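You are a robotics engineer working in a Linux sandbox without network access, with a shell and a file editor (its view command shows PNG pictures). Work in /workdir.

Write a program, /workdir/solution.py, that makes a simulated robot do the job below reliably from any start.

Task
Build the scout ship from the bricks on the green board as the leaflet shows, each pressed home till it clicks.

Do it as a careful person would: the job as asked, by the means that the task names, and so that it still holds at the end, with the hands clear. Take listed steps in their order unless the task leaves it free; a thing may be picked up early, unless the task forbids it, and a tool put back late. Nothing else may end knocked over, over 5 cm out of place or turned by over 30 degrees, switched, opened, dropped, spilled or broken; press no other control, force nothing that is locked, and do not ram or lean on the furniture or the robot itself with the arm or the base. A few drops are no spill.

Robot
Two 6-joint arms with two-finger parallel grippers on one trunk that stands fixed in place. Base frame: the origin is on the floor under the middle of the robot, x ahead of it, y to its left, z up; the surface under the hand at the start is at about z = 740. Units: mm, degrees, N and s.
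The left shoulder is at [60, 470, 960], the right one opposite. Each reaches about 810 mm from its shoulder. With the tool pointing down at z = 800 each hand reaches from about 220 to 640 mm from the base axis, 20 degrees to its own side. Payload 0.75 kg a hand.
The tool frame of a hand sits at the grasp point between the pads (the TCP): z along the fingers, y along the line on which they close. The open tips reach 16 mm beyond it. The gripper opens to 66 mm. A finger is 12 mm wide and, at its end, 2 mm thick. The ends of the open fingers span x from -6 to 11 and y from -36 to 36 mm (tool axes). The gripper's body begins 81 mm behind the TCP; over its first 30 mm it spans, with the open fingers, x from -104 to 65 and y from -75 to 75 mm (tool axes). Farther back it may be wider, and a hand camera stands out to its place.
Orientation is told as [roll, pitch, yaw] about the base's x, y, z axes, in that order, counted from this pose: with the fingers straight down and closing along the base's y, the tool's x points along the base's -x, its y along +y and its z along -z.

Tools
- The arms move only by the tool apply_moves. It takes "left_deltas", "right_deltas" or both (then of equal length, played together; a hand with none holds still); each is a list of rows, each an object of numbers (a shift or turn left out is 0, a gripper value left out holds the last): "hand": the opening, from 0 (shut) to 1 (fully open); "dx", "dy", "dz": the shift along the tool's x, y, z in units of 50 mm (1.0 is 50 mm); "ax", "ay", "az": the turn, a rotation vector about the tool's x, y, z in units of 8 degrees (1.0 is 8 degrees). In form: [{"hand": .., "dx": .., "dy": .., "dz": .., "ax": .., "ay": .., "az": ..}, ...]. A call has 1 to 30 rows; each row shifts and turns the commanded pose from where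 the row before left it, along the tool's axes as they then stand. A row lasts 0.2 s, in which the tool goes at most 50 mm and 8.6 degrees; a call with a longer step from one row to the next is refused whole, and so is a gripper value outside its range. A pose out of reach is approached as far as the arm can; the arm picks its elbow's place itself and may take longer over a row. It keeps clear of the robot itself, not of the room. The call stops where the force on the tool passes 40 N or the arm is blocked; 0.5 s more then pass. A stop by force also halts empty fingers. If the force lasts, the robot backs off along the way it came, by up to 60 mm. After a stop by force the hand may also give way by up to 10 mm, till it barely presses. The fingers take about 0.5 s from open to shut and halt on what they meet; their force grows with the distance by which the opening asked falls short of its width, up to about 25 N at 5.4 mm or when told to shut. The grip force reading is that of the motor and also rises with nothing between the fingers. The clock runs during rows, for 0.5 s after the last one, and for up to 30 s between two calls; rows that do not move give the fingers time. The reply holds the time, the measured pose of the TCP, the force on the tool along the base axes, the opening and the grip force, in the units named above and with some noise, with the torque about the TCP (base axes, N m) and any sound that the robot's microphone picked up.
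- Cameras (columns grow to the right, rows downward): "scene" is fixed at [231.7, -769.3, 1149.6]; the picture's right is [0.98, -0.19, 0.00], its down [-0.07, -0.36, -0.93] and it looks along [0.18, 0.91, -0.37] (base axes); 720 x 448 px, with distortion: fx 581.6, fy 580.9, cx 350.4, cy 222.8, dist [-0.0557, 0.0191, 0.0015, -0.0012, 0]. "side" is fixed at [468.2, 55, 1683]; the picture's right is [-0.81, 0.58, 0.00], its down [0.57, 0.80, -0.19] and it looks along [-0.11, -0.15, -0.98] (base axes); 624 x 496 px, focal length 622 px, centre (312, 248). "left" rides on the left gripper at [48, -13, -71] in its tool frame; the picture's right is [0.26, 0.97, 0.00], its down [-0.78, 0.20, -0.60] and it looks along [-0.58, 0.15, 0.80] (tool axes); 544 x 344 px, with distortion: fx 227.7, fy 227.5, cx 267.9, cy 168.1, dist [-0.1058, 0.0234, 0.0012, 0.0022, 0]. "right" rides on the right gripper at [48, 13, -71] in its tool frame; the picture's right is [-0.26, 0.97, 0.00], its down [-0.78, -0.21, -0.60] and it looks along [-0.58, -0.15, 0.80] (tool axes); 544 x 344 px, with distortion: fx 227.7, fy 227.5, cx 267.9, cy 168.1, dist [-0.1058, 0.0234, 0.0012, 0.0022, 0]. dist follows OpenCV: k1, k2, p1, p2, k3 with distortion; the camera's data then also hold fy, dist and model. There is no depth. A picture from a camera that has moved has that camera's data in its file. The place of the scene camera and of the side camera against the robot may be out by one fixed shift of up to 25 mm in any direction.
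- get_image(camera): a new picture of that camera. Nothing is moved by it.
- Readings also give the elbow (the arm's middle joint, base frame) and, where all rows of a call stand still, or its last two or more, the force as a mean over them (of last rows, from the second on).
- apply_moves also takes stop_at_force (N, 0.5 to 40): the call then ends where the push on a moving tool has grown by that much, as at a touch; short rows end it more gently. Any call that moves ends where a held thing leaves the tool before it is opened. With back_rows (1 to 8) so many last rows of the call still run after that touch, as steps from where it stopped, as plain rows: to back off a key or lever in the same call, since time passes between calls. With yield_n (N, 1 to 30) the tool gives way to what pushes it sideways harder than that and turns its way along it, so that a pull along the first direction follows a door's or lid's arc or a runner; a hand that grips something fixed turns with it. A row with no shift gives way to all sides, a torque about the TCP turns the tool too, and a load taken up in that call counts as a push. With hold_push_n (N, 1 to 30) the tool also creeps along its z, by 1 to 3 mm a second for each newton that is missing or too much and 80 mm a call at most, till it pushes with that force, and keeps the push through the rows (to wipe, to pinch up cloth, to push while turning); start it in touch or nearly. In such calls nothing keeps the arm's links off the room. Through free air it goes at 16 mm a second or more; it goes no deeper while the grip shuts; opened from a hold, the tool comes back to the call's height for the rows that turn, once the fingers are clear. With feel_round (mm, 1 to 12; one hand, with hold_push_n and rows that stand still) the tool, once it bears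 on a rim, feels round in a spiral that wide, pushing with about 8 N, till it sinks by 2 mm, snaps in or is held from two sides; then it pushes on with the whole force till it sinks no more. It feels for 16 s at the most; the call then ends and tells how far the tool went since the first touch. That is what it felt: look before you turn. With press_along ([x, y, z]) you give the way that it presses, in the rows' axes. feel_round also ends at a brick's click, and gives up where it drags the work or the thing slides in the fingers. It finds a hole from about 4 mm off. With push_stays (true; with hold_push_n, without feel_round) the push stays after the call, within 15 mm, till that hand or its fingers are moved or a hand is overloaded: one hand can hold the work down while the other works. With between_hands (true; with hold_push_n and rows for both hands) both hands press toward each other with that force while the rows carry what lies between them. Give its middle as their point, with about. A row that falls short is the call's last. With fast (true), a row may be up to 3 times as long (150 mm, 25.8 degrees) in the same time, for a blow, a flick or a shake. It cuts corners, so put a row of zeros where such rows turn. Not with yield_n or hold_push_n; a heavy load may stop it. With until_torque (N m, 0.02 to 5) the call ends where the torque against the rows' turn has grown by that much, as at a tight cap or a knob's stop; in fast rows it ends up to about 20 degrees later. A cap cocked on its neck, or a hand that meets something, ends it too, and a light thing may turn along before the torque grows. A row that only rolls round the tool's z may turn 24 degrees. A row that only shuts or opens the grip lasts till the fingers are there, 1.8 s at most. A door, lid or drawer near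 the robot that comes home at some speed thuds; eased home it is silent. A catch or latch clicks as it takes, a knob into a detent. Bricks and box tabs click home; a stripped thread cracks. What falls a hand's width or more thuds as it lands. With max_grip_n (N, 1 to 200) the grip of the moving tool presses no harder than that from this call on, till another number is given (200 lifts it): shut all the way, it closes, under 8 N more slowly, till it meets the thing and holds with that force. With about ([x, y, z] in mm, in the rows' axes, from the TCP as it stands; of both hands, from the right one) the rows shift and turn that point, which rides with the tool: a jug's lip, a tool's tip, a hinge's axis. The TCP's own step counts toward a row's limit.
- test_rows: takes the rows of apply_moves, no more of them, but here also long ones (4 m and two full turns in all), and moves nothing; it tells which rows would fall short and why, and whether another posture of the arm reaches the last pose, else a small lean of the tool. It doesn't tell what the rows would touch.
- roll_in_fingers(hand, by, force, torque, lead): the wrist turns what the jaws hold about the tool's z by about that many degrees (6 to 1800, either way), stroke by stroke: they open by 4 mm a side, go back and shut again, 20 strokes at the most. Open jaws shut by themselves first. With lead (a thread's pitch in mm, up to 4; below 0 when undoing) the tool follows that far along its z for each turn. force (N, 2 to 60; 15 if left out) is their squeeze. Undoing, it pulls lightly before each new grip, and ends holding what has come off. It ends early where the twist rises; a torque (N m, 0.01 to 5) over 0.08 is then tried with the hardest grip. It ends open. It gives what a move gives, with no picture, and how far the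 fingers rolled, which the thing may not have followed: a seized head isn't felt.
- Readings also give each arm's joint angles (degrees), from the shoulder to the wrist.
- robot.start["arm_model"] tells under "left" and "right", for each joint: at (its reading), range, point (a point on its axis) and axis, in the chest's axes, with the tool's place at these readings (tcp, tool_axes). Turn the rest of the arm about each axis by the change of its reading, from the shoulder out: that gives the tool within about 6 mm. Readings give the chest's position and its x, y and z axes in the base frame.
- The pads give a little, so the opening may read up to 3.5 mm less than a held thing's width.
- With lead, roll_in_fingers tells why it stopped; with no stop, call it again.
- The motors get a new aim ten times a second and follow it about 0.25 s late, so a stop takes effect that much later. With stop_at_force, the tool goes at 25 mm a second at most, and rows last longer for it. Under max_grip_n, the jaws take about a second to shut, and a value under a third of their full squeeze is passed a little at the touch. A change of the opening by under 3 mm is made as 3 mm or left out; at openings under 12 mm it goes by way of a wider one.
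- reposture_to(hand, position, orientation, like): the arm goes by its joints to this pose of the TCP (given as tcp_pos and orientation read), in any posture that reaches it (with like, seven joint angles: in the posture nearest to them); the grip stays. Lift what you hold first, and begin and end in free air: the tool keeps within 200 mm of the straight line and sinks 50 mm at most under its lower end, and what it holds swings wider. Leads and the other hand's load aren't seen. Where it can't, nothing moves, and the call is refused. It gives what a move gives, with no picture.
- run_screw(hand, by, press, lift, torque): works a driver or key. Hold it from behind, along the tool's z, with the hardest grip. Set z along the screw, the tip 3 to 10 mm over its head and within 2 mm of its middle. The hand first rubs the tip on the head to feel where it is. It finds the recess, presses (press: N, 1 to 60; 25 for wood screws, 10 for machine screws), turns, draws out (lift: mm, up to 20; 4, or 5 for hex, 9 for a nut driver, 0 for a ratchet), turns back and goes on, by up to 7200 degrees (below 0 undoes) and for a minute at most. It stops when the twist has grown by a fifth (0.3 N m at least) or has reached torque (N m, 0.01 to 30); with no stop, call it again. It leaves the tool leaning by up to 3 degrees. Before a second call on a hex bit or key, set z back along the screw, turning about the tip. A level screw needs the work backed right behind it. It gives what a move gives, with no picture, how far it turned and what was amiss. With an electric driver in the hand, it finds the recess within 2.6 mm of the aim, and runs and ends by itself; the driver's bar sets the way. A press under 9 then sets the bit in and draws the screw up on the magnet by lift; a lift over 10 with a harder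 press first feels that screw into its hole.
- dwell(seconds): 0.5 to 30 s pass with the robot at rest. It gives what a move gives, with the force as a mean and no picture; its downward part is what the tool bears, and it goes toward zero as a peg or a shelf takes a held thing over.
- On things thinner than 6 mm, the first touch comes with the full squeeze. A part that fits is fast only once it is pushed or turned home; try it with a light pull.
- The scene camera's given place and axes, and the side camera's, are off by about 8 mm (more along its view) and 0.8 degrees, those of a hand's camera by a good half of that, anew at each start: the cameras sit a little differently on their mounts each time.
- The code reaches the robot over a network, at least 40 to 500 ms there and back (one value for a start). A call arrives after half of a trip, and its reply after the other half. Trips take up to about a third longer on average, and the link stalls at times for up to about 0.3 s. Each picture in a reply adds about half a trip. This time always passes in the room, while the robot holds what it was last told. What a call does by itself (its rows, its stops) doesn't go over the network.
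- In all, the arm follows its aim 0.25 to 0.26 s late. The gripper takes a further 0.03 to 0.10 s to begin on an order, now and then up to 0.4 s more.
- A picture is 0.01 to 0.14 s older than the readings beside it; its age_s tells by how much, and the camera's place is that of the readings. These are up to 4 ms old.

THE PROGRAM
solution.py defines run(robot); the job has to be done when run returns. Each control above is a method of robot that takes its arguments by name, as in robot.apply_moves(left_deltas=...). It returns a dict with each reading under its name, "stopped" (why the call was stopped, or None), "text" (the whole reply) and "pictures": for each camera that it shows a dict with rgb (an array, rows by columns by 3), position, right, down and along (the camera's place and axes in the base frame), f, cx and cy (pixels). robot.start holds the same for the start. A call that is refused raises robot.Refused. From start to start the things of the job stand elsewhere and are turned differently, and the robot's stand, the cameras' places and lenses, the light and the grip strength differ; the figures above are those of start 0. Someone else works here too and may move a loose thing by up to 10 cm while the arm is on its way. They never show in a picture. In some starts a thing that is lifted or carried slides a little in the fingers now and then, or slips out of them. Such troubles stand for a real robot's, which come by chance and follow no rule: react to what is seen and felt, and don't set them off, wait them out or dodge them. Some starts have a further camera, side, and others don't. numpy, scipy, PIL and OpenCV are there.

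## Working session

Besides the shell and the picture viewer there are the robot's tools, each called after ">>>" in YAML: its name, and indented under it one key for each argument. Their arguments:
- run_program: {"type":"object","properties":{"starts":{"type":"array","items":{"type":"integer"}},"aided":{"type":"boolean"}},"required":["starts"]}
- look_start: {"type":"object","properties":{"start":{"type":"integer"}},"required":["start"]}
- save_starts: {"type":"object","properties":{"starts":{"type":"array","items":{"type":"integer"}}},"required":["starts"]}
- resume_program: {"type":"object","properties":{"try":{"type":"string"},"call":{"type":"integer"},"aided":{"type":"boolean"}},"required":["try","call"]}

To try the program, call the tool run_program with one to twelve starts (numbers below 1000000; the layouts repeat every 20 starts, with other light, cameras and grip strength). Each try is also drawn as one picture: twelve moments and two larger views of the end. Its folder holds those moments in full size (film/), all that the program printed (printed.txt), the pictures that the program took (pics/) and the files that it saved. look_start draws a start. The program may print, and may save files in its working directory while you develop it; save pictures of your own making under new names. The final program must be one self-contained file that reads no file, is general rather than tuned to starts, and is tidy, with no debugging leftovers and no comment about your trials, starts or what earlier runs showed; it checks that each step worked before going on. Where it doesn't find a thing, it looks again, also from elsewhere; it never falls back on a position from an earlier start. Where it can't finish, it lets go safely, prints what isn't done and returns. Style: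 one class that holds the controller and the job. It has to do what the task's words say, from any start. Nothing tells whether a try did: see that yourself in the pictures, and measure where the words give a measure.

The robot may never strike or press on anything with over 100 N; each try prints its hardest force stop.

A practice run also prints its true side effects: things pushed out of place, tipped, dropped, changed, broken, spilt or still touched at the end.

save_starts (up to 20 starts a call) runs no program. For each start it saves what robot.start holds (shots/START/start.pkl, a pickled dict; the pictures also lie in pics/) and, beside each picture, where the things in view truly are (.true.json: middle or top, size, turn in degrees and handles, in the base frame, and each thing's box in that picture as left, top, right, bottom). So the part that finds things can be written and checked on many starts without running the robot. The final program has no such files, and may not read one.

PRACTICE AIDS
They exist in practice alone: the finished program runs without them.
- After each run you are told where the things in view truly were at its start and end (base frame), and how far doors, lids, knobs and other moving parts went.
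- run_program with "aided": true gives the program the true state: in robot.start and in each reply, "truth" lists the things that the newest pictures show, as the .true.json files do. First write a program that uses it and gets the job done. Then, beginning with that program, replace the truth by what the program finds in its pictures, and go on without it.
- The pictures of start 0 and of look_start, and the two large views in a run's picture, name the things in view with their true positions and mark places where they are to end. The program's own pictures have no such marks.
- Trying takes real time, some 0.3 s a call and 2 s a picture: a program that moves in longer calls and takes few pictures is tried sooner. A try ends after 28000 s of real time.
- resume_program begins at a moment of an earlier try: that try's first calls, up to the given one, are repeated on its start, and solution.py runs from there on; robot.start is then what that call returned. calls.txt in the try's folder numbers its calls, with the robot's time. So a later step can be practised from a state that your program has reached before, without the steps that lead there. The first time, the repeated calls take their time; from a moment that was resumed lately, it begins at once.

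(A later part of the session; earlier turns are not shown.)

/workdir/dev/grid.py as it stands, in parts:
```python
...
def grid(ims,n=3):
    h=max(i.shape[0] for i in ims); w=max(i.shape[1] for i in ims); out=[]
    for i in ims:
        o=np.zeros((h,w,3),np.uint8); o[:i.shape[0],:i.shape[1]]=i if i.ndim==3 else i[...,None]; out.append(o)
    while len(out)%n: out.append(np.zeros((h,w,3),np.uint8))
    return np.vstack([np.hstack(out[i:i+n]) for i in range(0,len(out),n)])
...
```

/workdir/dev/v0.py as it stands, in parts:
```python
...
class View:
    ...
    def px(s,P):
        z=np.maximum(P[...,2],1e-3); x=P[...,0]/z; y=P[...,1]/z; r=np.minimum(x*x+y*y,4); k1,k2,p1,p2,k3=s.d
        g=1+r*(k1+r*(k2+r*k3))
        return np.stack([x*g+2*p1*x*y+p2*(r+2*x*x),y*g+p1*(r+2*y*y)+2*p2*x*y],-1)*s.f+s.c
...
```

View /workdir/view/a.png

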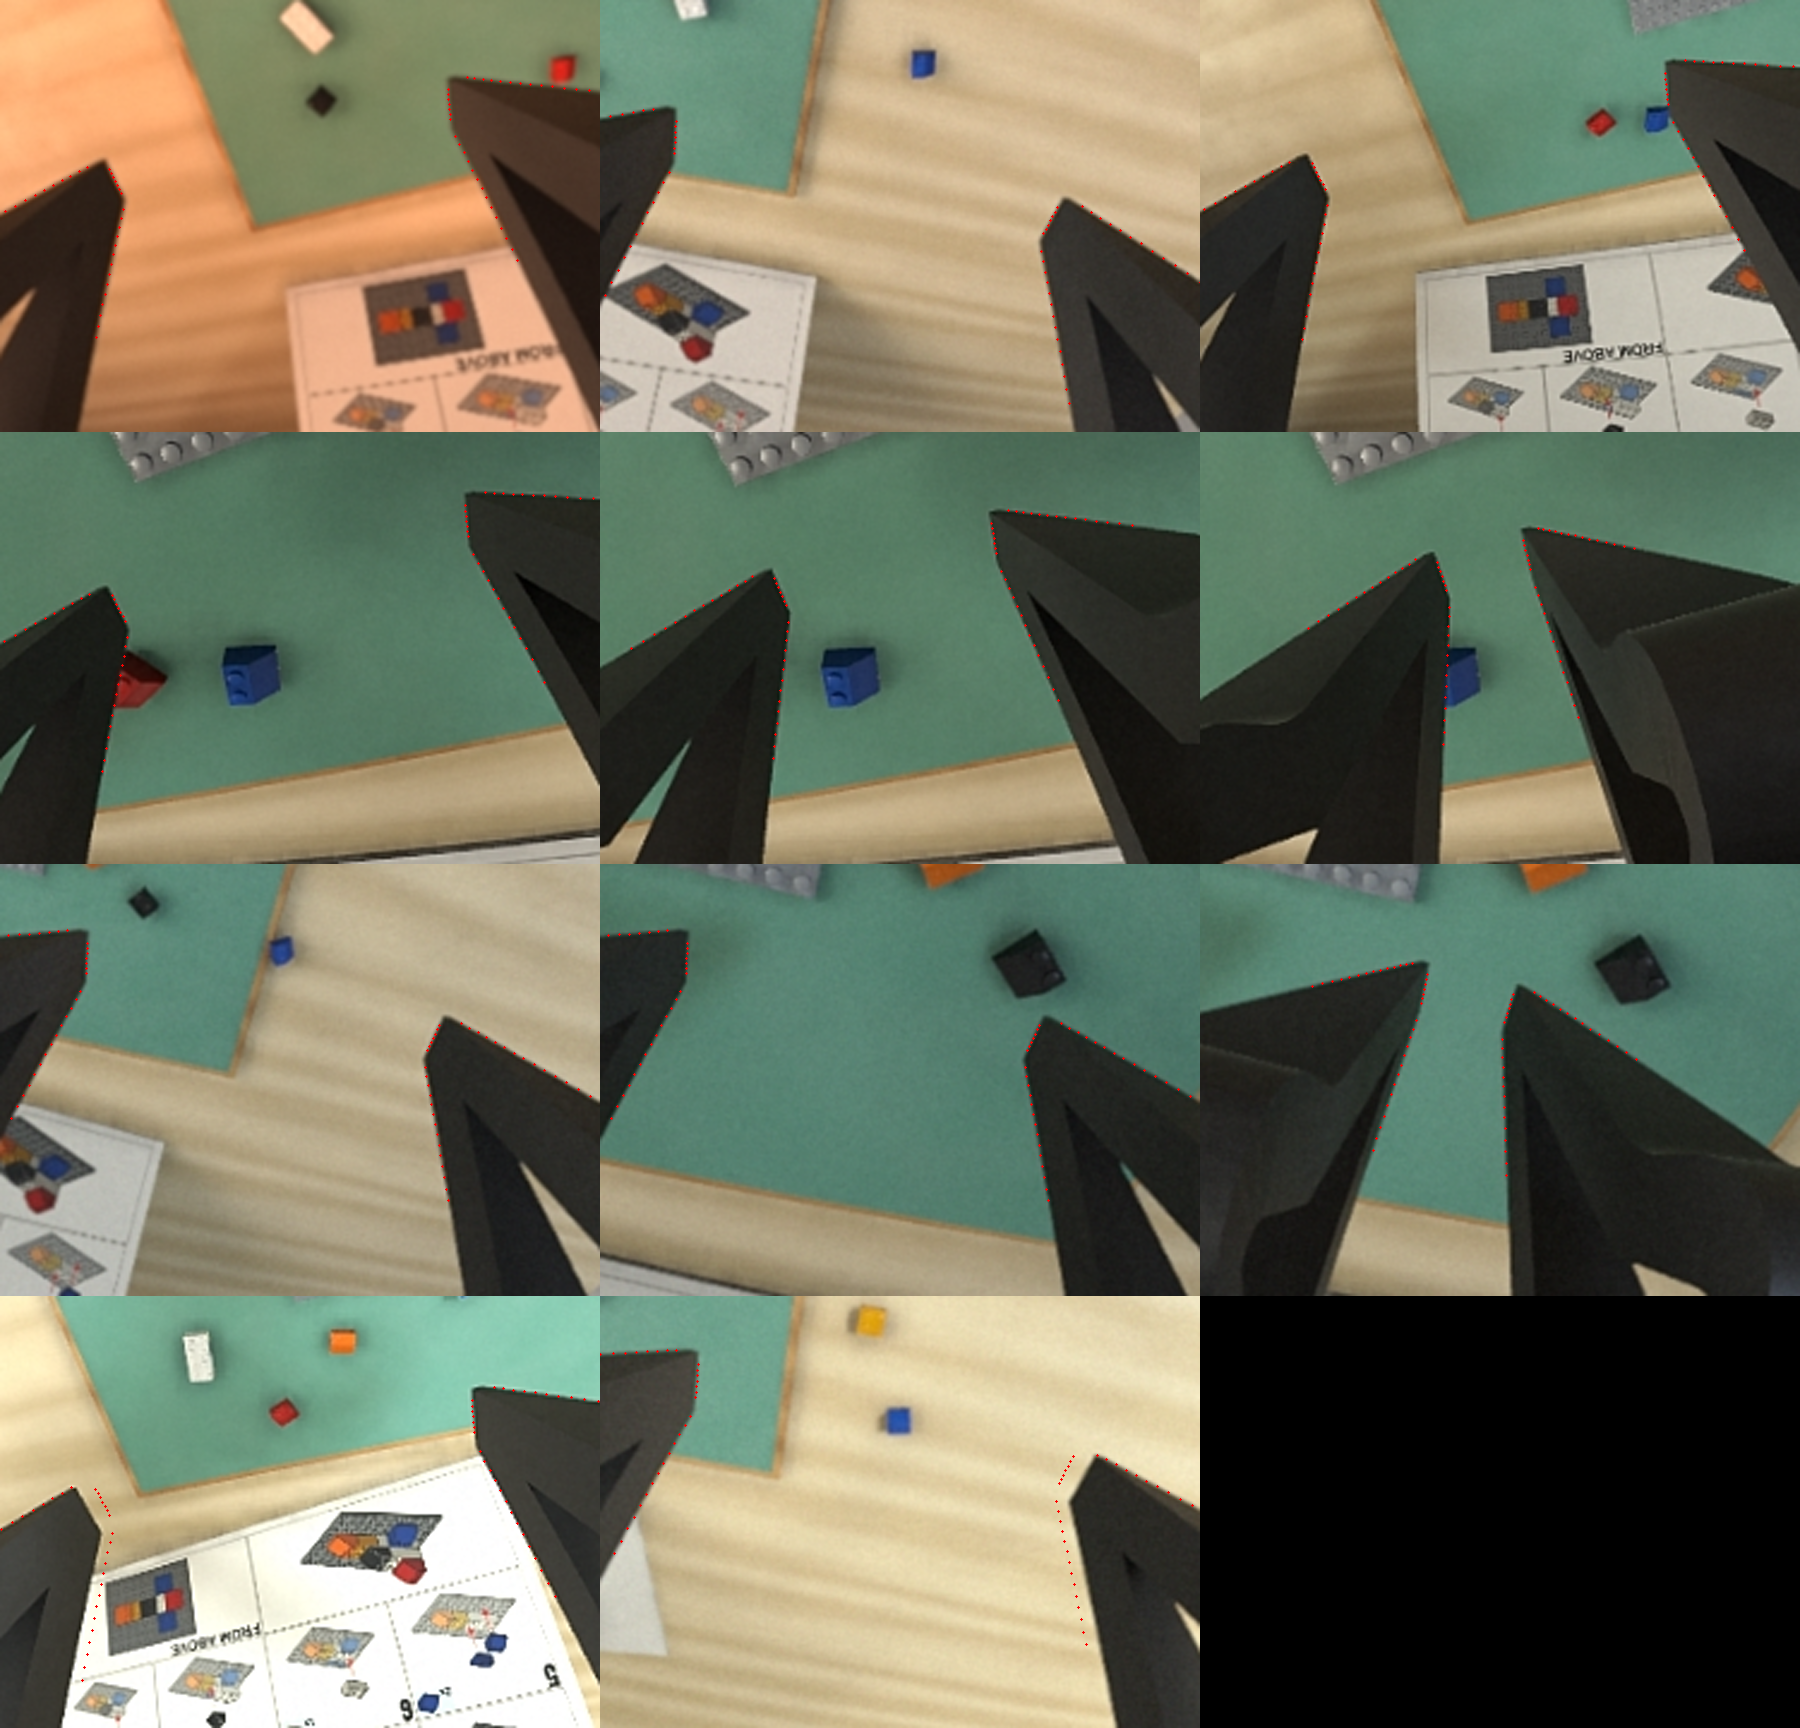

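```bash
cd /workdir; cat > dev/plat.py <<'E'
import sys; sys.path.insert(0,'dev')
from v0 import *; from grid import *
ims=[]
for s,c in((2,'side'),(6,'side'),(7,'scene'),(13,'scene'),(17,'scene'),(0,'scene')):
    d=pickle.load(open(f'shots/{s}/start.pkl','rb')); v=View(d['pictures'][c]); im=v.rgb[...,::-1].copy()
    for x,col in((160,(0,0,255)),(180,(0,255,0)),(200,(255,0,0))):
        P=np.c_[np.full(60,x),np.linspace(-500,500,60),np.full(60,833)]
        for u in v.px(ap(inv(v.T),P)): cv2.circle(im,tuple(np.round(u).astype(int)),1,col,-1)
    ims.append(im)
cv2.imwrite('view/a.png',grid(ims,3))
E
python3 dev/plat.py
cat > dev/m0.py <<'E'
import numpy as np, cv2, pickle, time
def se3(R=np.eye(3),p=(0,0,0)):
    T=np.eye(4); T[:3,:3]=R; T[:3,3]=p; return T
def inv(T): return se3(T[:3,:3].T,-T[:3,:3].T@T[:3,3])
def rv(v): return cv2.Rodrigues(np.radians(np.array(v,float)))[0]
def lg(R): return np.degrees(cv2.Rodrigues(np.ascontiguousarray(R[:3,:3]))[0].ravel())
def ex(x): return se3(rv(x[3:]),x[:3])
def ln(T): return np.r_[T[:3,3],lg(T)]
def ap(T,P): return P@T[:3,:3].T+T[:3,3]
def rz(a): return rv([0,0,a])
def ry(a): return rv([0,a,0])
def rx(a): return rv([a,0,0])
DOWN=np.diag([-1.,1.,-1.])
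SH={'left':np.array([60,470,960.]),'right':np.array([60,-470,960.])}
UP,BEND,FORE,HAND=305.82,11.2,300.,199.8
def fk(h,a):
    R=rz(a[0]); W=SH[h]+R@(ry(a[1]+BEND)[:,2]*UP+ry(a[1]+a[2])[:,2]*FORE)
    R=R@ry(a[1]+a[2])@rz(a[3])@ry(a[4])@rz(a[5]); return se3(R,W+HAND*R[:,2])
def ik(h,T):
    W=T[:3,3]-HAND*T[:3,2]-SH[h]; r=np.hypot(W[0],W[1]); d=np.linalg.norm(W)
    if d>=UP+FORE: return None
    a0=np.degrees(np.arctan2(W[1],W[0])); el=np.degrees(np.arctan2(r,W[2]))
    u=el-np.degrees(np.arccos((UP**2+d*d-FORE**2)/(2*UP*d))); f=el+np.degrees(np.arccos((FORE**2+d*d-UP**2)/(2*FORE*d)))
    M=(rz(a0)@ry(f)).T@T[:3,:3]
    return np.array([a0,u-BEND,f-u+BEND,*np.degrees([np.arctan2(M[1,2],M[0,2]),np.arccos(M[2,2]),np.arctan2(M[2,1],-M[2,0])])])
def okq(a): return a is not None and a[1]<67 and a[2]>24 and abs(a[3])<85 and 18<a[4]<120 and abs(a[5])<170
class Bot:
    def __init__(s,robot):
        s.r=robot; s.last=robot.start; s.log=[]; s.fr=np.array([.22,.55,.6,.1,.1,.15])
        s.aim={h:s.q(h) for h in SH}; s.true_aim={h:s.q(h) for h in SH}
    def pose(s,h):
        o=s.last[h+'_orientation']; return se3(rz(o[2])@ry(o[1])@rx(o[0])@DOWN,s.last[h+'_tcp_pos'])
    def q(s,h): return ik(h,s.pose(h))
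    def rows(s,h,Ts):
        out=[]; A=fk(h,s.aim[h])
        for B in Ts:
            d=ln(inv(A)@B); out.append(dict(zip(('dx','dy','dz','ax','ay','az'),map(float,d/[50,50,50,8,8,8])))); A=B
        return out
    def path(s,h,a,step=45,turn=8):
        A=fk(h,s.aim[h]); B=fk(h,a); Wa,Wb=ap(A,np.array([0,0,-HAND])),ap(B,np.array([0,0,-HAND])); n=1
        while True:
            Ts=[]
            for t in np.arange(1,n+1)/n:
                z=A[:3,2]*(1-t)+B[:3,2]*t; z/=np.linalg.norm(z); x=np.cross([0,1,0],z); x/=np.linalg.norm(x)
                q=ik(h,se3(np.c_[x,np.cross(z,x),z],Wa*(1-t)+Wb*t+HAND*z)); q[5]=s.aim[h][5]*(1-t)+a[5]*t; Ts.append(fk(h,q))
            D=np.array([ln(inv(P)@Q) for P,Q in zip([A]+Ts,Ts)])
            k=max(np.linalg.norm(D[:,:3],axis=1).max()/step,np.linalg.norm(D[:,3:],axis=1).max()/turn)
            if k<=1: return Ts
            n=max(n+1,int(np.ceil(n*k)))
    def send(s,h,a,tag='',still=0,step=45,hand=None,**k):
        q0=s.q(h); a0=s.aim[h]
        rows=s.rows(h,s.path(h,a,step))+[dict(dx=0.)]*still
        if hand is not None: rows[0]['hand']=hand
        for i in range(0,len(rows),30):
            s.last=s.r.apply_moves(**{h+'_deltas':rows[i:i+30]},**k)
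            if s.last['stopped'] or 'reach' in s.last['text']: print('STOP',s.last['stopped'],s.last['text'][-400:]); break
        s.aim[h]=a.copy()
        s.log.append(dict(h=h,tag=tag,aim=a.copy(),aim0=a0,q0=q0,q=s.q(h),t=s.last['t'],F=s.last[h+'_contact_force'],M=s.last[h+'_moment']))
    def servo(s,h,a,n=3,**k):
        for i in range(n):
            e=a-s.q(h); tol=np.array([.03,.04,.04,.06,.06,.15])
            s.send(h,np.where(abs(e)>tol,a+np.sign(e)*s.fr,a),tag=f'servo{i}',still=1,**k); s.log[-1]['goal']=a
    def pic(s,h,**k):
        p=s.r.get_image(camera=h)
        s.log.append(dict(h=h,tag='pic',pic=p['pictures'][h],truth=p.get('truth'),q=s.q(h),aim=s.aim[h],w=s.last[h+'_grip_width'],**k)); return p
HULL=np.array([[x,y,z] for x,Y,Z in((-112,24,(-85,-150)),(65,25,(-68,-90)),(28,75,(-75,-111)),(-28,75,(-75,-111)),(-33,60,(-40,)),(27,60,(-40,)),(5,36,(16,))) for y in(-Y,Y) for z in Z],float)
E
cat > dev/e4.py <<'E'
def run(robot):
    b=Bot(robot); rng=np.random.default_rng(int(robot.start['left_tcp_pos'][0]*10))
    things=robot.start['truth']; T={t['name']:t for t in things}
    B=T['building board']; by=np.radians(B['yaw']+90); fw=np.array([np.cos(by),np.sin(by),0]); Bc=np.array(B['centre'])
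    plate=np.array(T['grey base plate']['centre'])
    def clear(Tt):
        P=ap(Tt,HULL)
        return ((P-Bc)@fw<115+(P[:,2]-740)*.5).all() and ((P[:,0]>205)|(P[:,2]>850)).all() and P[:,2].min()>768
    def view(h,p,yaw,d,off=(6,0),tilt=(0,0)):
        rad=p-SH[h]; rad[2]=0; rad/=np.linalg.norm(rad)
        for dy in(0,30,-30,60,-60,90,-90):
          for lean in range(0,40,5):
            R=rv(np.cross(rad,[0,0,1])*lean)@rz(yaw+dy)@ry(tilt[1])@rx(tilt[0])@DOWN
            Tt=se3(R,p-R@[off[0],off[1],d]); a=ik(h,Tt)
            if okq(a) and a[2]>35 and clear(Tt): return a
    def goto(h,a,hand=None,n=3):
        A=b.pose(h); Z=fk(h,a)
        if np.linalg.norm(A[:2,3]-Z[:2,3])>60 or abs(a[5]-b.aim[h][5])>100:
            for X in(A,Z):
                q=ik(h,se3(p=[0,0,max(0,850-X[2,3])])@X)
                if q is not None and q[1]<69 and X[2,3]<845: b.send(h,q,'lift')
        b.servo(h,a,n,hand=hand)
    home={h:ik(h,se3(DOWN,[300,s*400,1000])) for h,s in(('left',1),('right',-1))}
    dist=lambda h,p:np.linalg.norm((p-SH[h])[:2])
    for h,o in(('right','left'),('left','right')):
        b.send(o,home[o],'home')
        sg=1 if h=='right' else -1
        side=np.array([-fw[1],fw[0],0])
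        for k,(u,w) in enumerate(((-90,-20),(40,-20)) if h=='right' else((170,-20),(40,-20))):
            a=view(h,Bc+side*u+fw*w,np.degrees(by),170,(40,0),(0,15))
            if a is not None: goto(h,a,n=1); b.pic(h,what='survey')
        for yaw,d,tl in((0,75,(0,0)),(60,70,(8,5)),(-60,70,(-8,5))):
            a=view(h,plate,sg*yaw,d,(0,0),tl)
            if a is not None: goto(h,a,n=1); b.pic(h,what='plate')
        mine=[t for t in things if 'brick' in t['name'] and 'purple' not in t['name'] and dist(h,np.array(t['centre']))<dist(o,np.array(t['centre']))]
        for t in sorted(mine,key=lambda t:t['centre'][1]):
            p=np.array(t['centre']); y0=rng.uniform(-30,30)
            for yaw,d,off,w in((y0-40,50,(14,0),1),(y0+40,50,(0,0),1),(y0+40,42,(4,0),.45)):
                a=view(h,p,yaw,d,off)
                if a is not None: goto(h,a,hand=w,n=3 if w<1 else 1); b.pic(h,what=t['name'],centre=p)
        X=b.pose(h); q=ik(h,se3(p=[-20,-sg*30,70])@X)
        if q is not None: b.send(h,q,'lift',hand=1)
    pickle.dump(dict(log=b.log,start={k:v for k,v in robot.start.items()}),open('log.pkl','wb'))
    print('done',len(b.log))
E
cat dev/m0.py dev/e4.py > solution.py
python3 - <<'E'
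import sys; sys.path.insert(0,'/workdir/dev')
from m0 import *
d=pickle.load(open('/workdir/shots/3/start.pkl','rb'))
class R: start=d
b=Bot(R)
for h in SH: print(b.q(h).round(2),d['arm_model'][h]['at'],np.abs(fk(h,b.q(h))-b.pose(h)).max())
E
```

```text
[-4.037e+01  6.150e+00  8.508e+01 -1.000e-02  8.955e+01 -4.027e+01] [40.31, 6.12, 0.0, 85.15, 0.09, 89.54, 40.16] 1.1368683772161603e-13
[5.233e+01 1.815e+01 7.489e+01 4.000e-02 8.788e+01 5.202e+01] [52.35, 18.14, 0.0, 74.91, 0.04, 87.93, 52.04] 1.1368683772161603e-13
```

View /workdir/view/a.png

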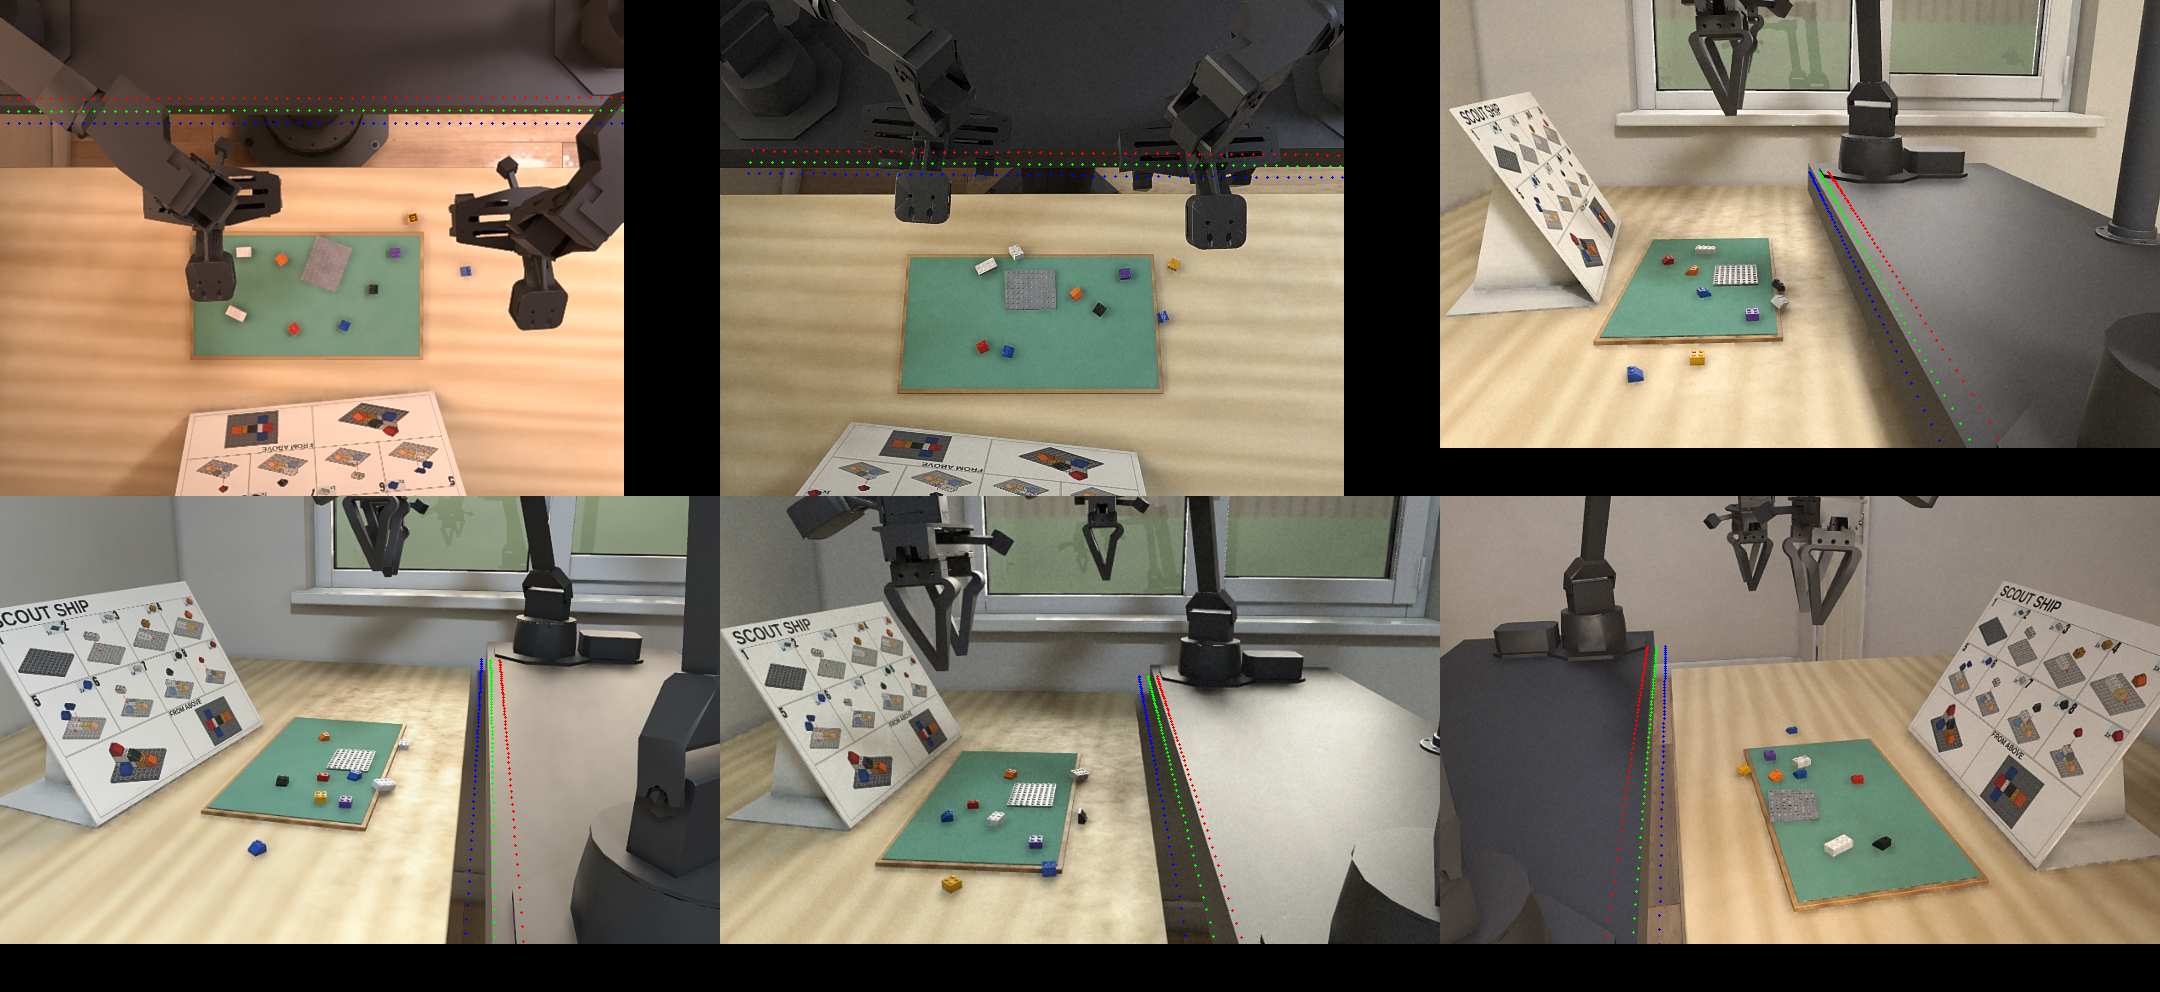

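```bash
cd /workdir; ls -la . dev runs; cat dev/m0.py
```

```text
.:
total 40
drwxr-xr-x  8 agent agent 4096 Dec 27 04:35 .
drwxr-xr-x 22 root  root  4096 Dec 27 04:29 ..
drwxr-xr-x  2 agent agent 4096 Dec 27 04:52 dev
drwxr-xr-x  2 agent agent 4096 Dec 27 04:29 pics
drwxr-xr-x  7 agent agent 4096 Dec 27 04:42 runs
drwxr-xr-x 22 agent agent 4096 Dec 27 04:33 shots
-rw-r--r--  1 agent agent 6563 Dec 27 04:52 solution.py
drwxr-xr-x  3 agent agent 4096 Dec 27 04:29 start0
drwxr-xr-x  2 agent agent 4096 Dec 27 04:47 view

dev:
total 60764
drwxr-xr-x 2 agent agent     4096 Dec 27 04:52 .
drwxr-xr-x 8 agent agent     4096 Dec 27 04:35 ..
-rw-r--r-- 1 agent agent     1773 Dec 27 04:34 base.py
-rw-r--r-- 1 agent agent     1007 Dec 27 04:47 cal1.py
-rw-r--r-- 1 agent agent 22219579 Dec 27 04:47 cal4.pkl
-rw-r--r-- 1 agent agent 21090449 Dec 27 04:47 cal6.pkl
-rw-r--r-- 1 agent agent 18832368 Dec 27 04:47 cal9.pkl
-rw-r--r-- 1 agent agent     1063 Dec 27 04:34 e1.py
-rw-r--r-- 1 agent agent     1101 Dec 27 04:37 e2.py
-rw-r--r-- 1 agent agent     1761 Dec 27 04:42 e3.py
-rw-r--r-- 1 agent agent     2649 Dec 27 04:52 e4.py
-rw-r--r-- 1 agent agent     4227 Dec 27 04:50 fing.py
-rw-r--r-- 1 agent agent      617 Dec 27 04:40 grid.py
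-rw-r--r-- 1 agent agent     1255 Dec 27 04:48 k1.py
-rw-r--r-- 1 agent agent     3914 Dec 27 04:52 m0.py
-rw-r--r-- 1 agent agent      512 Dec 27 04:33 mont.py
-rw-r--r-- 1 agent agent      562 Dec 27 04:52 plat.py
-rw-r--r-- 1 agent agent      557 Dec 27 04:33 summ.py
-rw-r--r-- 1 agent agent     4162 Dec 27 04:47 v0.py

runs:
total 28
drwxr-xr-x 7 agent agent 4096 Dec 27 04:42 .
drwxr-xr-x 8 agent agent 4096 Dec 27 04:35 ..
drwxr-xr-x 4 agent agent 4096 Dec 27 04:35 002_start7
drwxr-xr-x 4 agent agent 4096 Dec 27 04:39 003_start8
drwxr-xr-x 4 agent agent 4096 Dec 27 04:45 004_start4
drwxr-xr-x 4 agent agent 4096 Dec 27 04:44 004_start6
drwxr-xr-x 4 agent agent 4096 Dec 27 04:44 004_start9
import numpy as np, cv2, pickle, time
def se3(R=np.eye(3),p=(0,0,0)):
    T=np.eye(4); T[:3,:3]=R; T[:3,3]=p; return T
def inv(T): return se3(T[:3,:3].T,-T[:3,:3].T@T[:3,3])
def rv(v): return cv2.Rodrigues(np.radians(np.array(v,float)))[0]
def lg(R): return np.degrees(cv2.Rodrigues(np.ascontiguousarray(R[:3,:3]))[0].ravel())
def ex(x): return se3(rv(x[3:]),x[:3])
def ln(T): return np.r_[T[:3,3],lg(T)]
def ap(T,P): return P@T[:3,:3].T+T[:3,3]
def rz(a): return rv([0,0,a])
def ry(a): return rv([0,a,0])
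def rx(a): return rv([a,0,0])
DOWN=np.diag([-1.,1.,-1.])
SH={'left':np.array([60,470,960.]),'right':np.array([60,-470,960.])}
UP,BEND,FORE,HAND=305.82,11.2,300.,199.8
def fk(h,a):
    R=rz(a[0]); W=SH[h]+R@(ry(a[1]+BEND)[:,2]*UP+ry(a[1]+a[2])[:,2]*FORE)
    R=R@ry(a[1]+a[2])@rz(a[3])@ry(a[4])@rz(a[5]); return se3(R,W+HAND*R[:,2])
def ik(h,T):
    W=T[:3,3]-HAND*T[:3,2]-SH[h]; r=np.hypot(W[0],W[1]); d=np.linalg.norm(W)
    if d>=UP+FORE: return None
    a0=np.degrees(np.arctan2(W[1],W[0])); el=np.degrees(np.arctan2(r,W[2]))
    u=el-np.degrees(np.arccos((UP**2+d*d-FORE**2)/(2*UP*d))); f=el+np.degrees(np.arccos((FORE**2+d*d-UP**2)/(2*FORE*d)))
    M=(rz(a0)@ry(f)).T@T[:3,:3]
    return np.array([a0,u-BEND,f-u+BEND,*np.degrees([np.arctan2(M[1,2],M[0,2]),np.arccos(M[2,2]),np.arctan2(M[2,1],-M[2,0])])])
def okq(a): return a is not None and a[1]<67 and a[2]>24 and abs(a[3])<85 and 18<a[4]<120 and abs(a[5])<170
class Bot:
    def __init__(s,robot):
        s.r=robot; s.last=robot.start; s.log=[]; s.fr=np.array([.22,.55,.6,.1,.1,.15])
        s.aim={h:s.q(h) for h in SH}; s.true_aim={h:s.q(h) for h in SH}
    def pose(s,h):
        o=s.last[h+'_orientation']; return se3(rz(o[2])@ry(o[1])@rx(o[0])@DOWN,s.last[h+'_tcp_pos'])
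    def q(s,h): return ik(h,s.pose(h))
    def rows(s,h,Ts):
        out=[]; A=fk(h,s.aim[h])
        for B in Ts:
            d=ln(inv(A)@B); out.append(dict(zip(('dx','dy','dz','ax','ay','az'),map(float,d/[50,50,50,8,8,8])))); A=B
        return out
    def path(s,h,a,step=45,turn=8):
        A=fk(h,s.aim[h]); B=fk(h,a); Wa,Wb=ap(A,np.array([0,0,-HAND])),ap(B,np.array([0,0,-HAND])); n=1
        while True:
            Ts=[]
            for t in np.arange(1,n+1)/n:
                z=A[:3,2]*(1-t)+B[:3,2]*t; z/=np.linalg.norm(z); x=np.cross([0,1,0],z); x/=np.linalg.norm(x)
                q=ik(h,se3(np.c_[x,np.cross(z,x),z],Wa*(1-t)+Wb*t+HAND*z)); q[5]=s.aim[h][5]*(1-t)+a[5]*t; Ts.append(fk(h,q))
            D=np.array([ln(inv(P)@Q) for P,Q in zip([A]+Ts,Ts)])
            k=max(np.linalg.norm(D[:,:3],axis=1).max()/step,np.linalg.norm(D[:,3:],axis=1).max()/turn)
            if k<=1: return Ts
            n=max(n+1,int(np.ceil(n*k)))
    def send(s,h,a,tag='',still=0,step=45,hand=None,**k):
        q0=s.q(h); a0=s.aim[h]
        rows=s.rows(h,s.path(h,a,step))+[dict(dx=0.)]*still
        if hand is not None: rows[0]['hand']=hand
        for i in range(0,len(rows),30):
            s.last=s.r.apply_moves(**{h+'_deltas':rows[i:i+30]},**k)
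            if s.last['stopped'] or 'reach' in s.last['text']: print('STOP',s.last['stopped'],s.last['text'][-400:]); break
        s.aim[h]=a.copy()
        s.log.append(dict(h=h,tag=tag,aim=a.copy(),aim0=a0,q0=q0,q=s.q(h),t=s.last['t'],F=s.last[h+'_contact_force'],M=s.last[h+'_moment']))
    def servo(s,h,a,n=3,**k):
        for i in range(n):
            e=a-s.q(h); tol=np.array([.03,.04,.04,.06,.06,.15])
            s.send(h,np.where(abs(e)>tol,a+np.sign(e)*s.fr,a),tag=f'servo{i}',still=1,**k); s.log[-1]['goal']=a
    def pic(s,h,**k):
        p=s.r.get_image(camera=h)
        s.log.append(dict(h=h,tag='pic',pic=p['pictures'][h],truth=p.get('truth'),q=s.q(h),aim=s.aim[h],w=s.last[h+'_grip_width'],**k)); return p
HULL=np.array([[x,y,z] for x,Y,Z in((-112,24,(-85,-150)),(65,25,(-68,-90)),(28,75,(-75,-111)),(-28,75,(-75,-111)),(-33,60,(-40,)),(27,60,(-40,)),(5,36,(16,))) for y in(-Y,Y) for z in Z],float)
```

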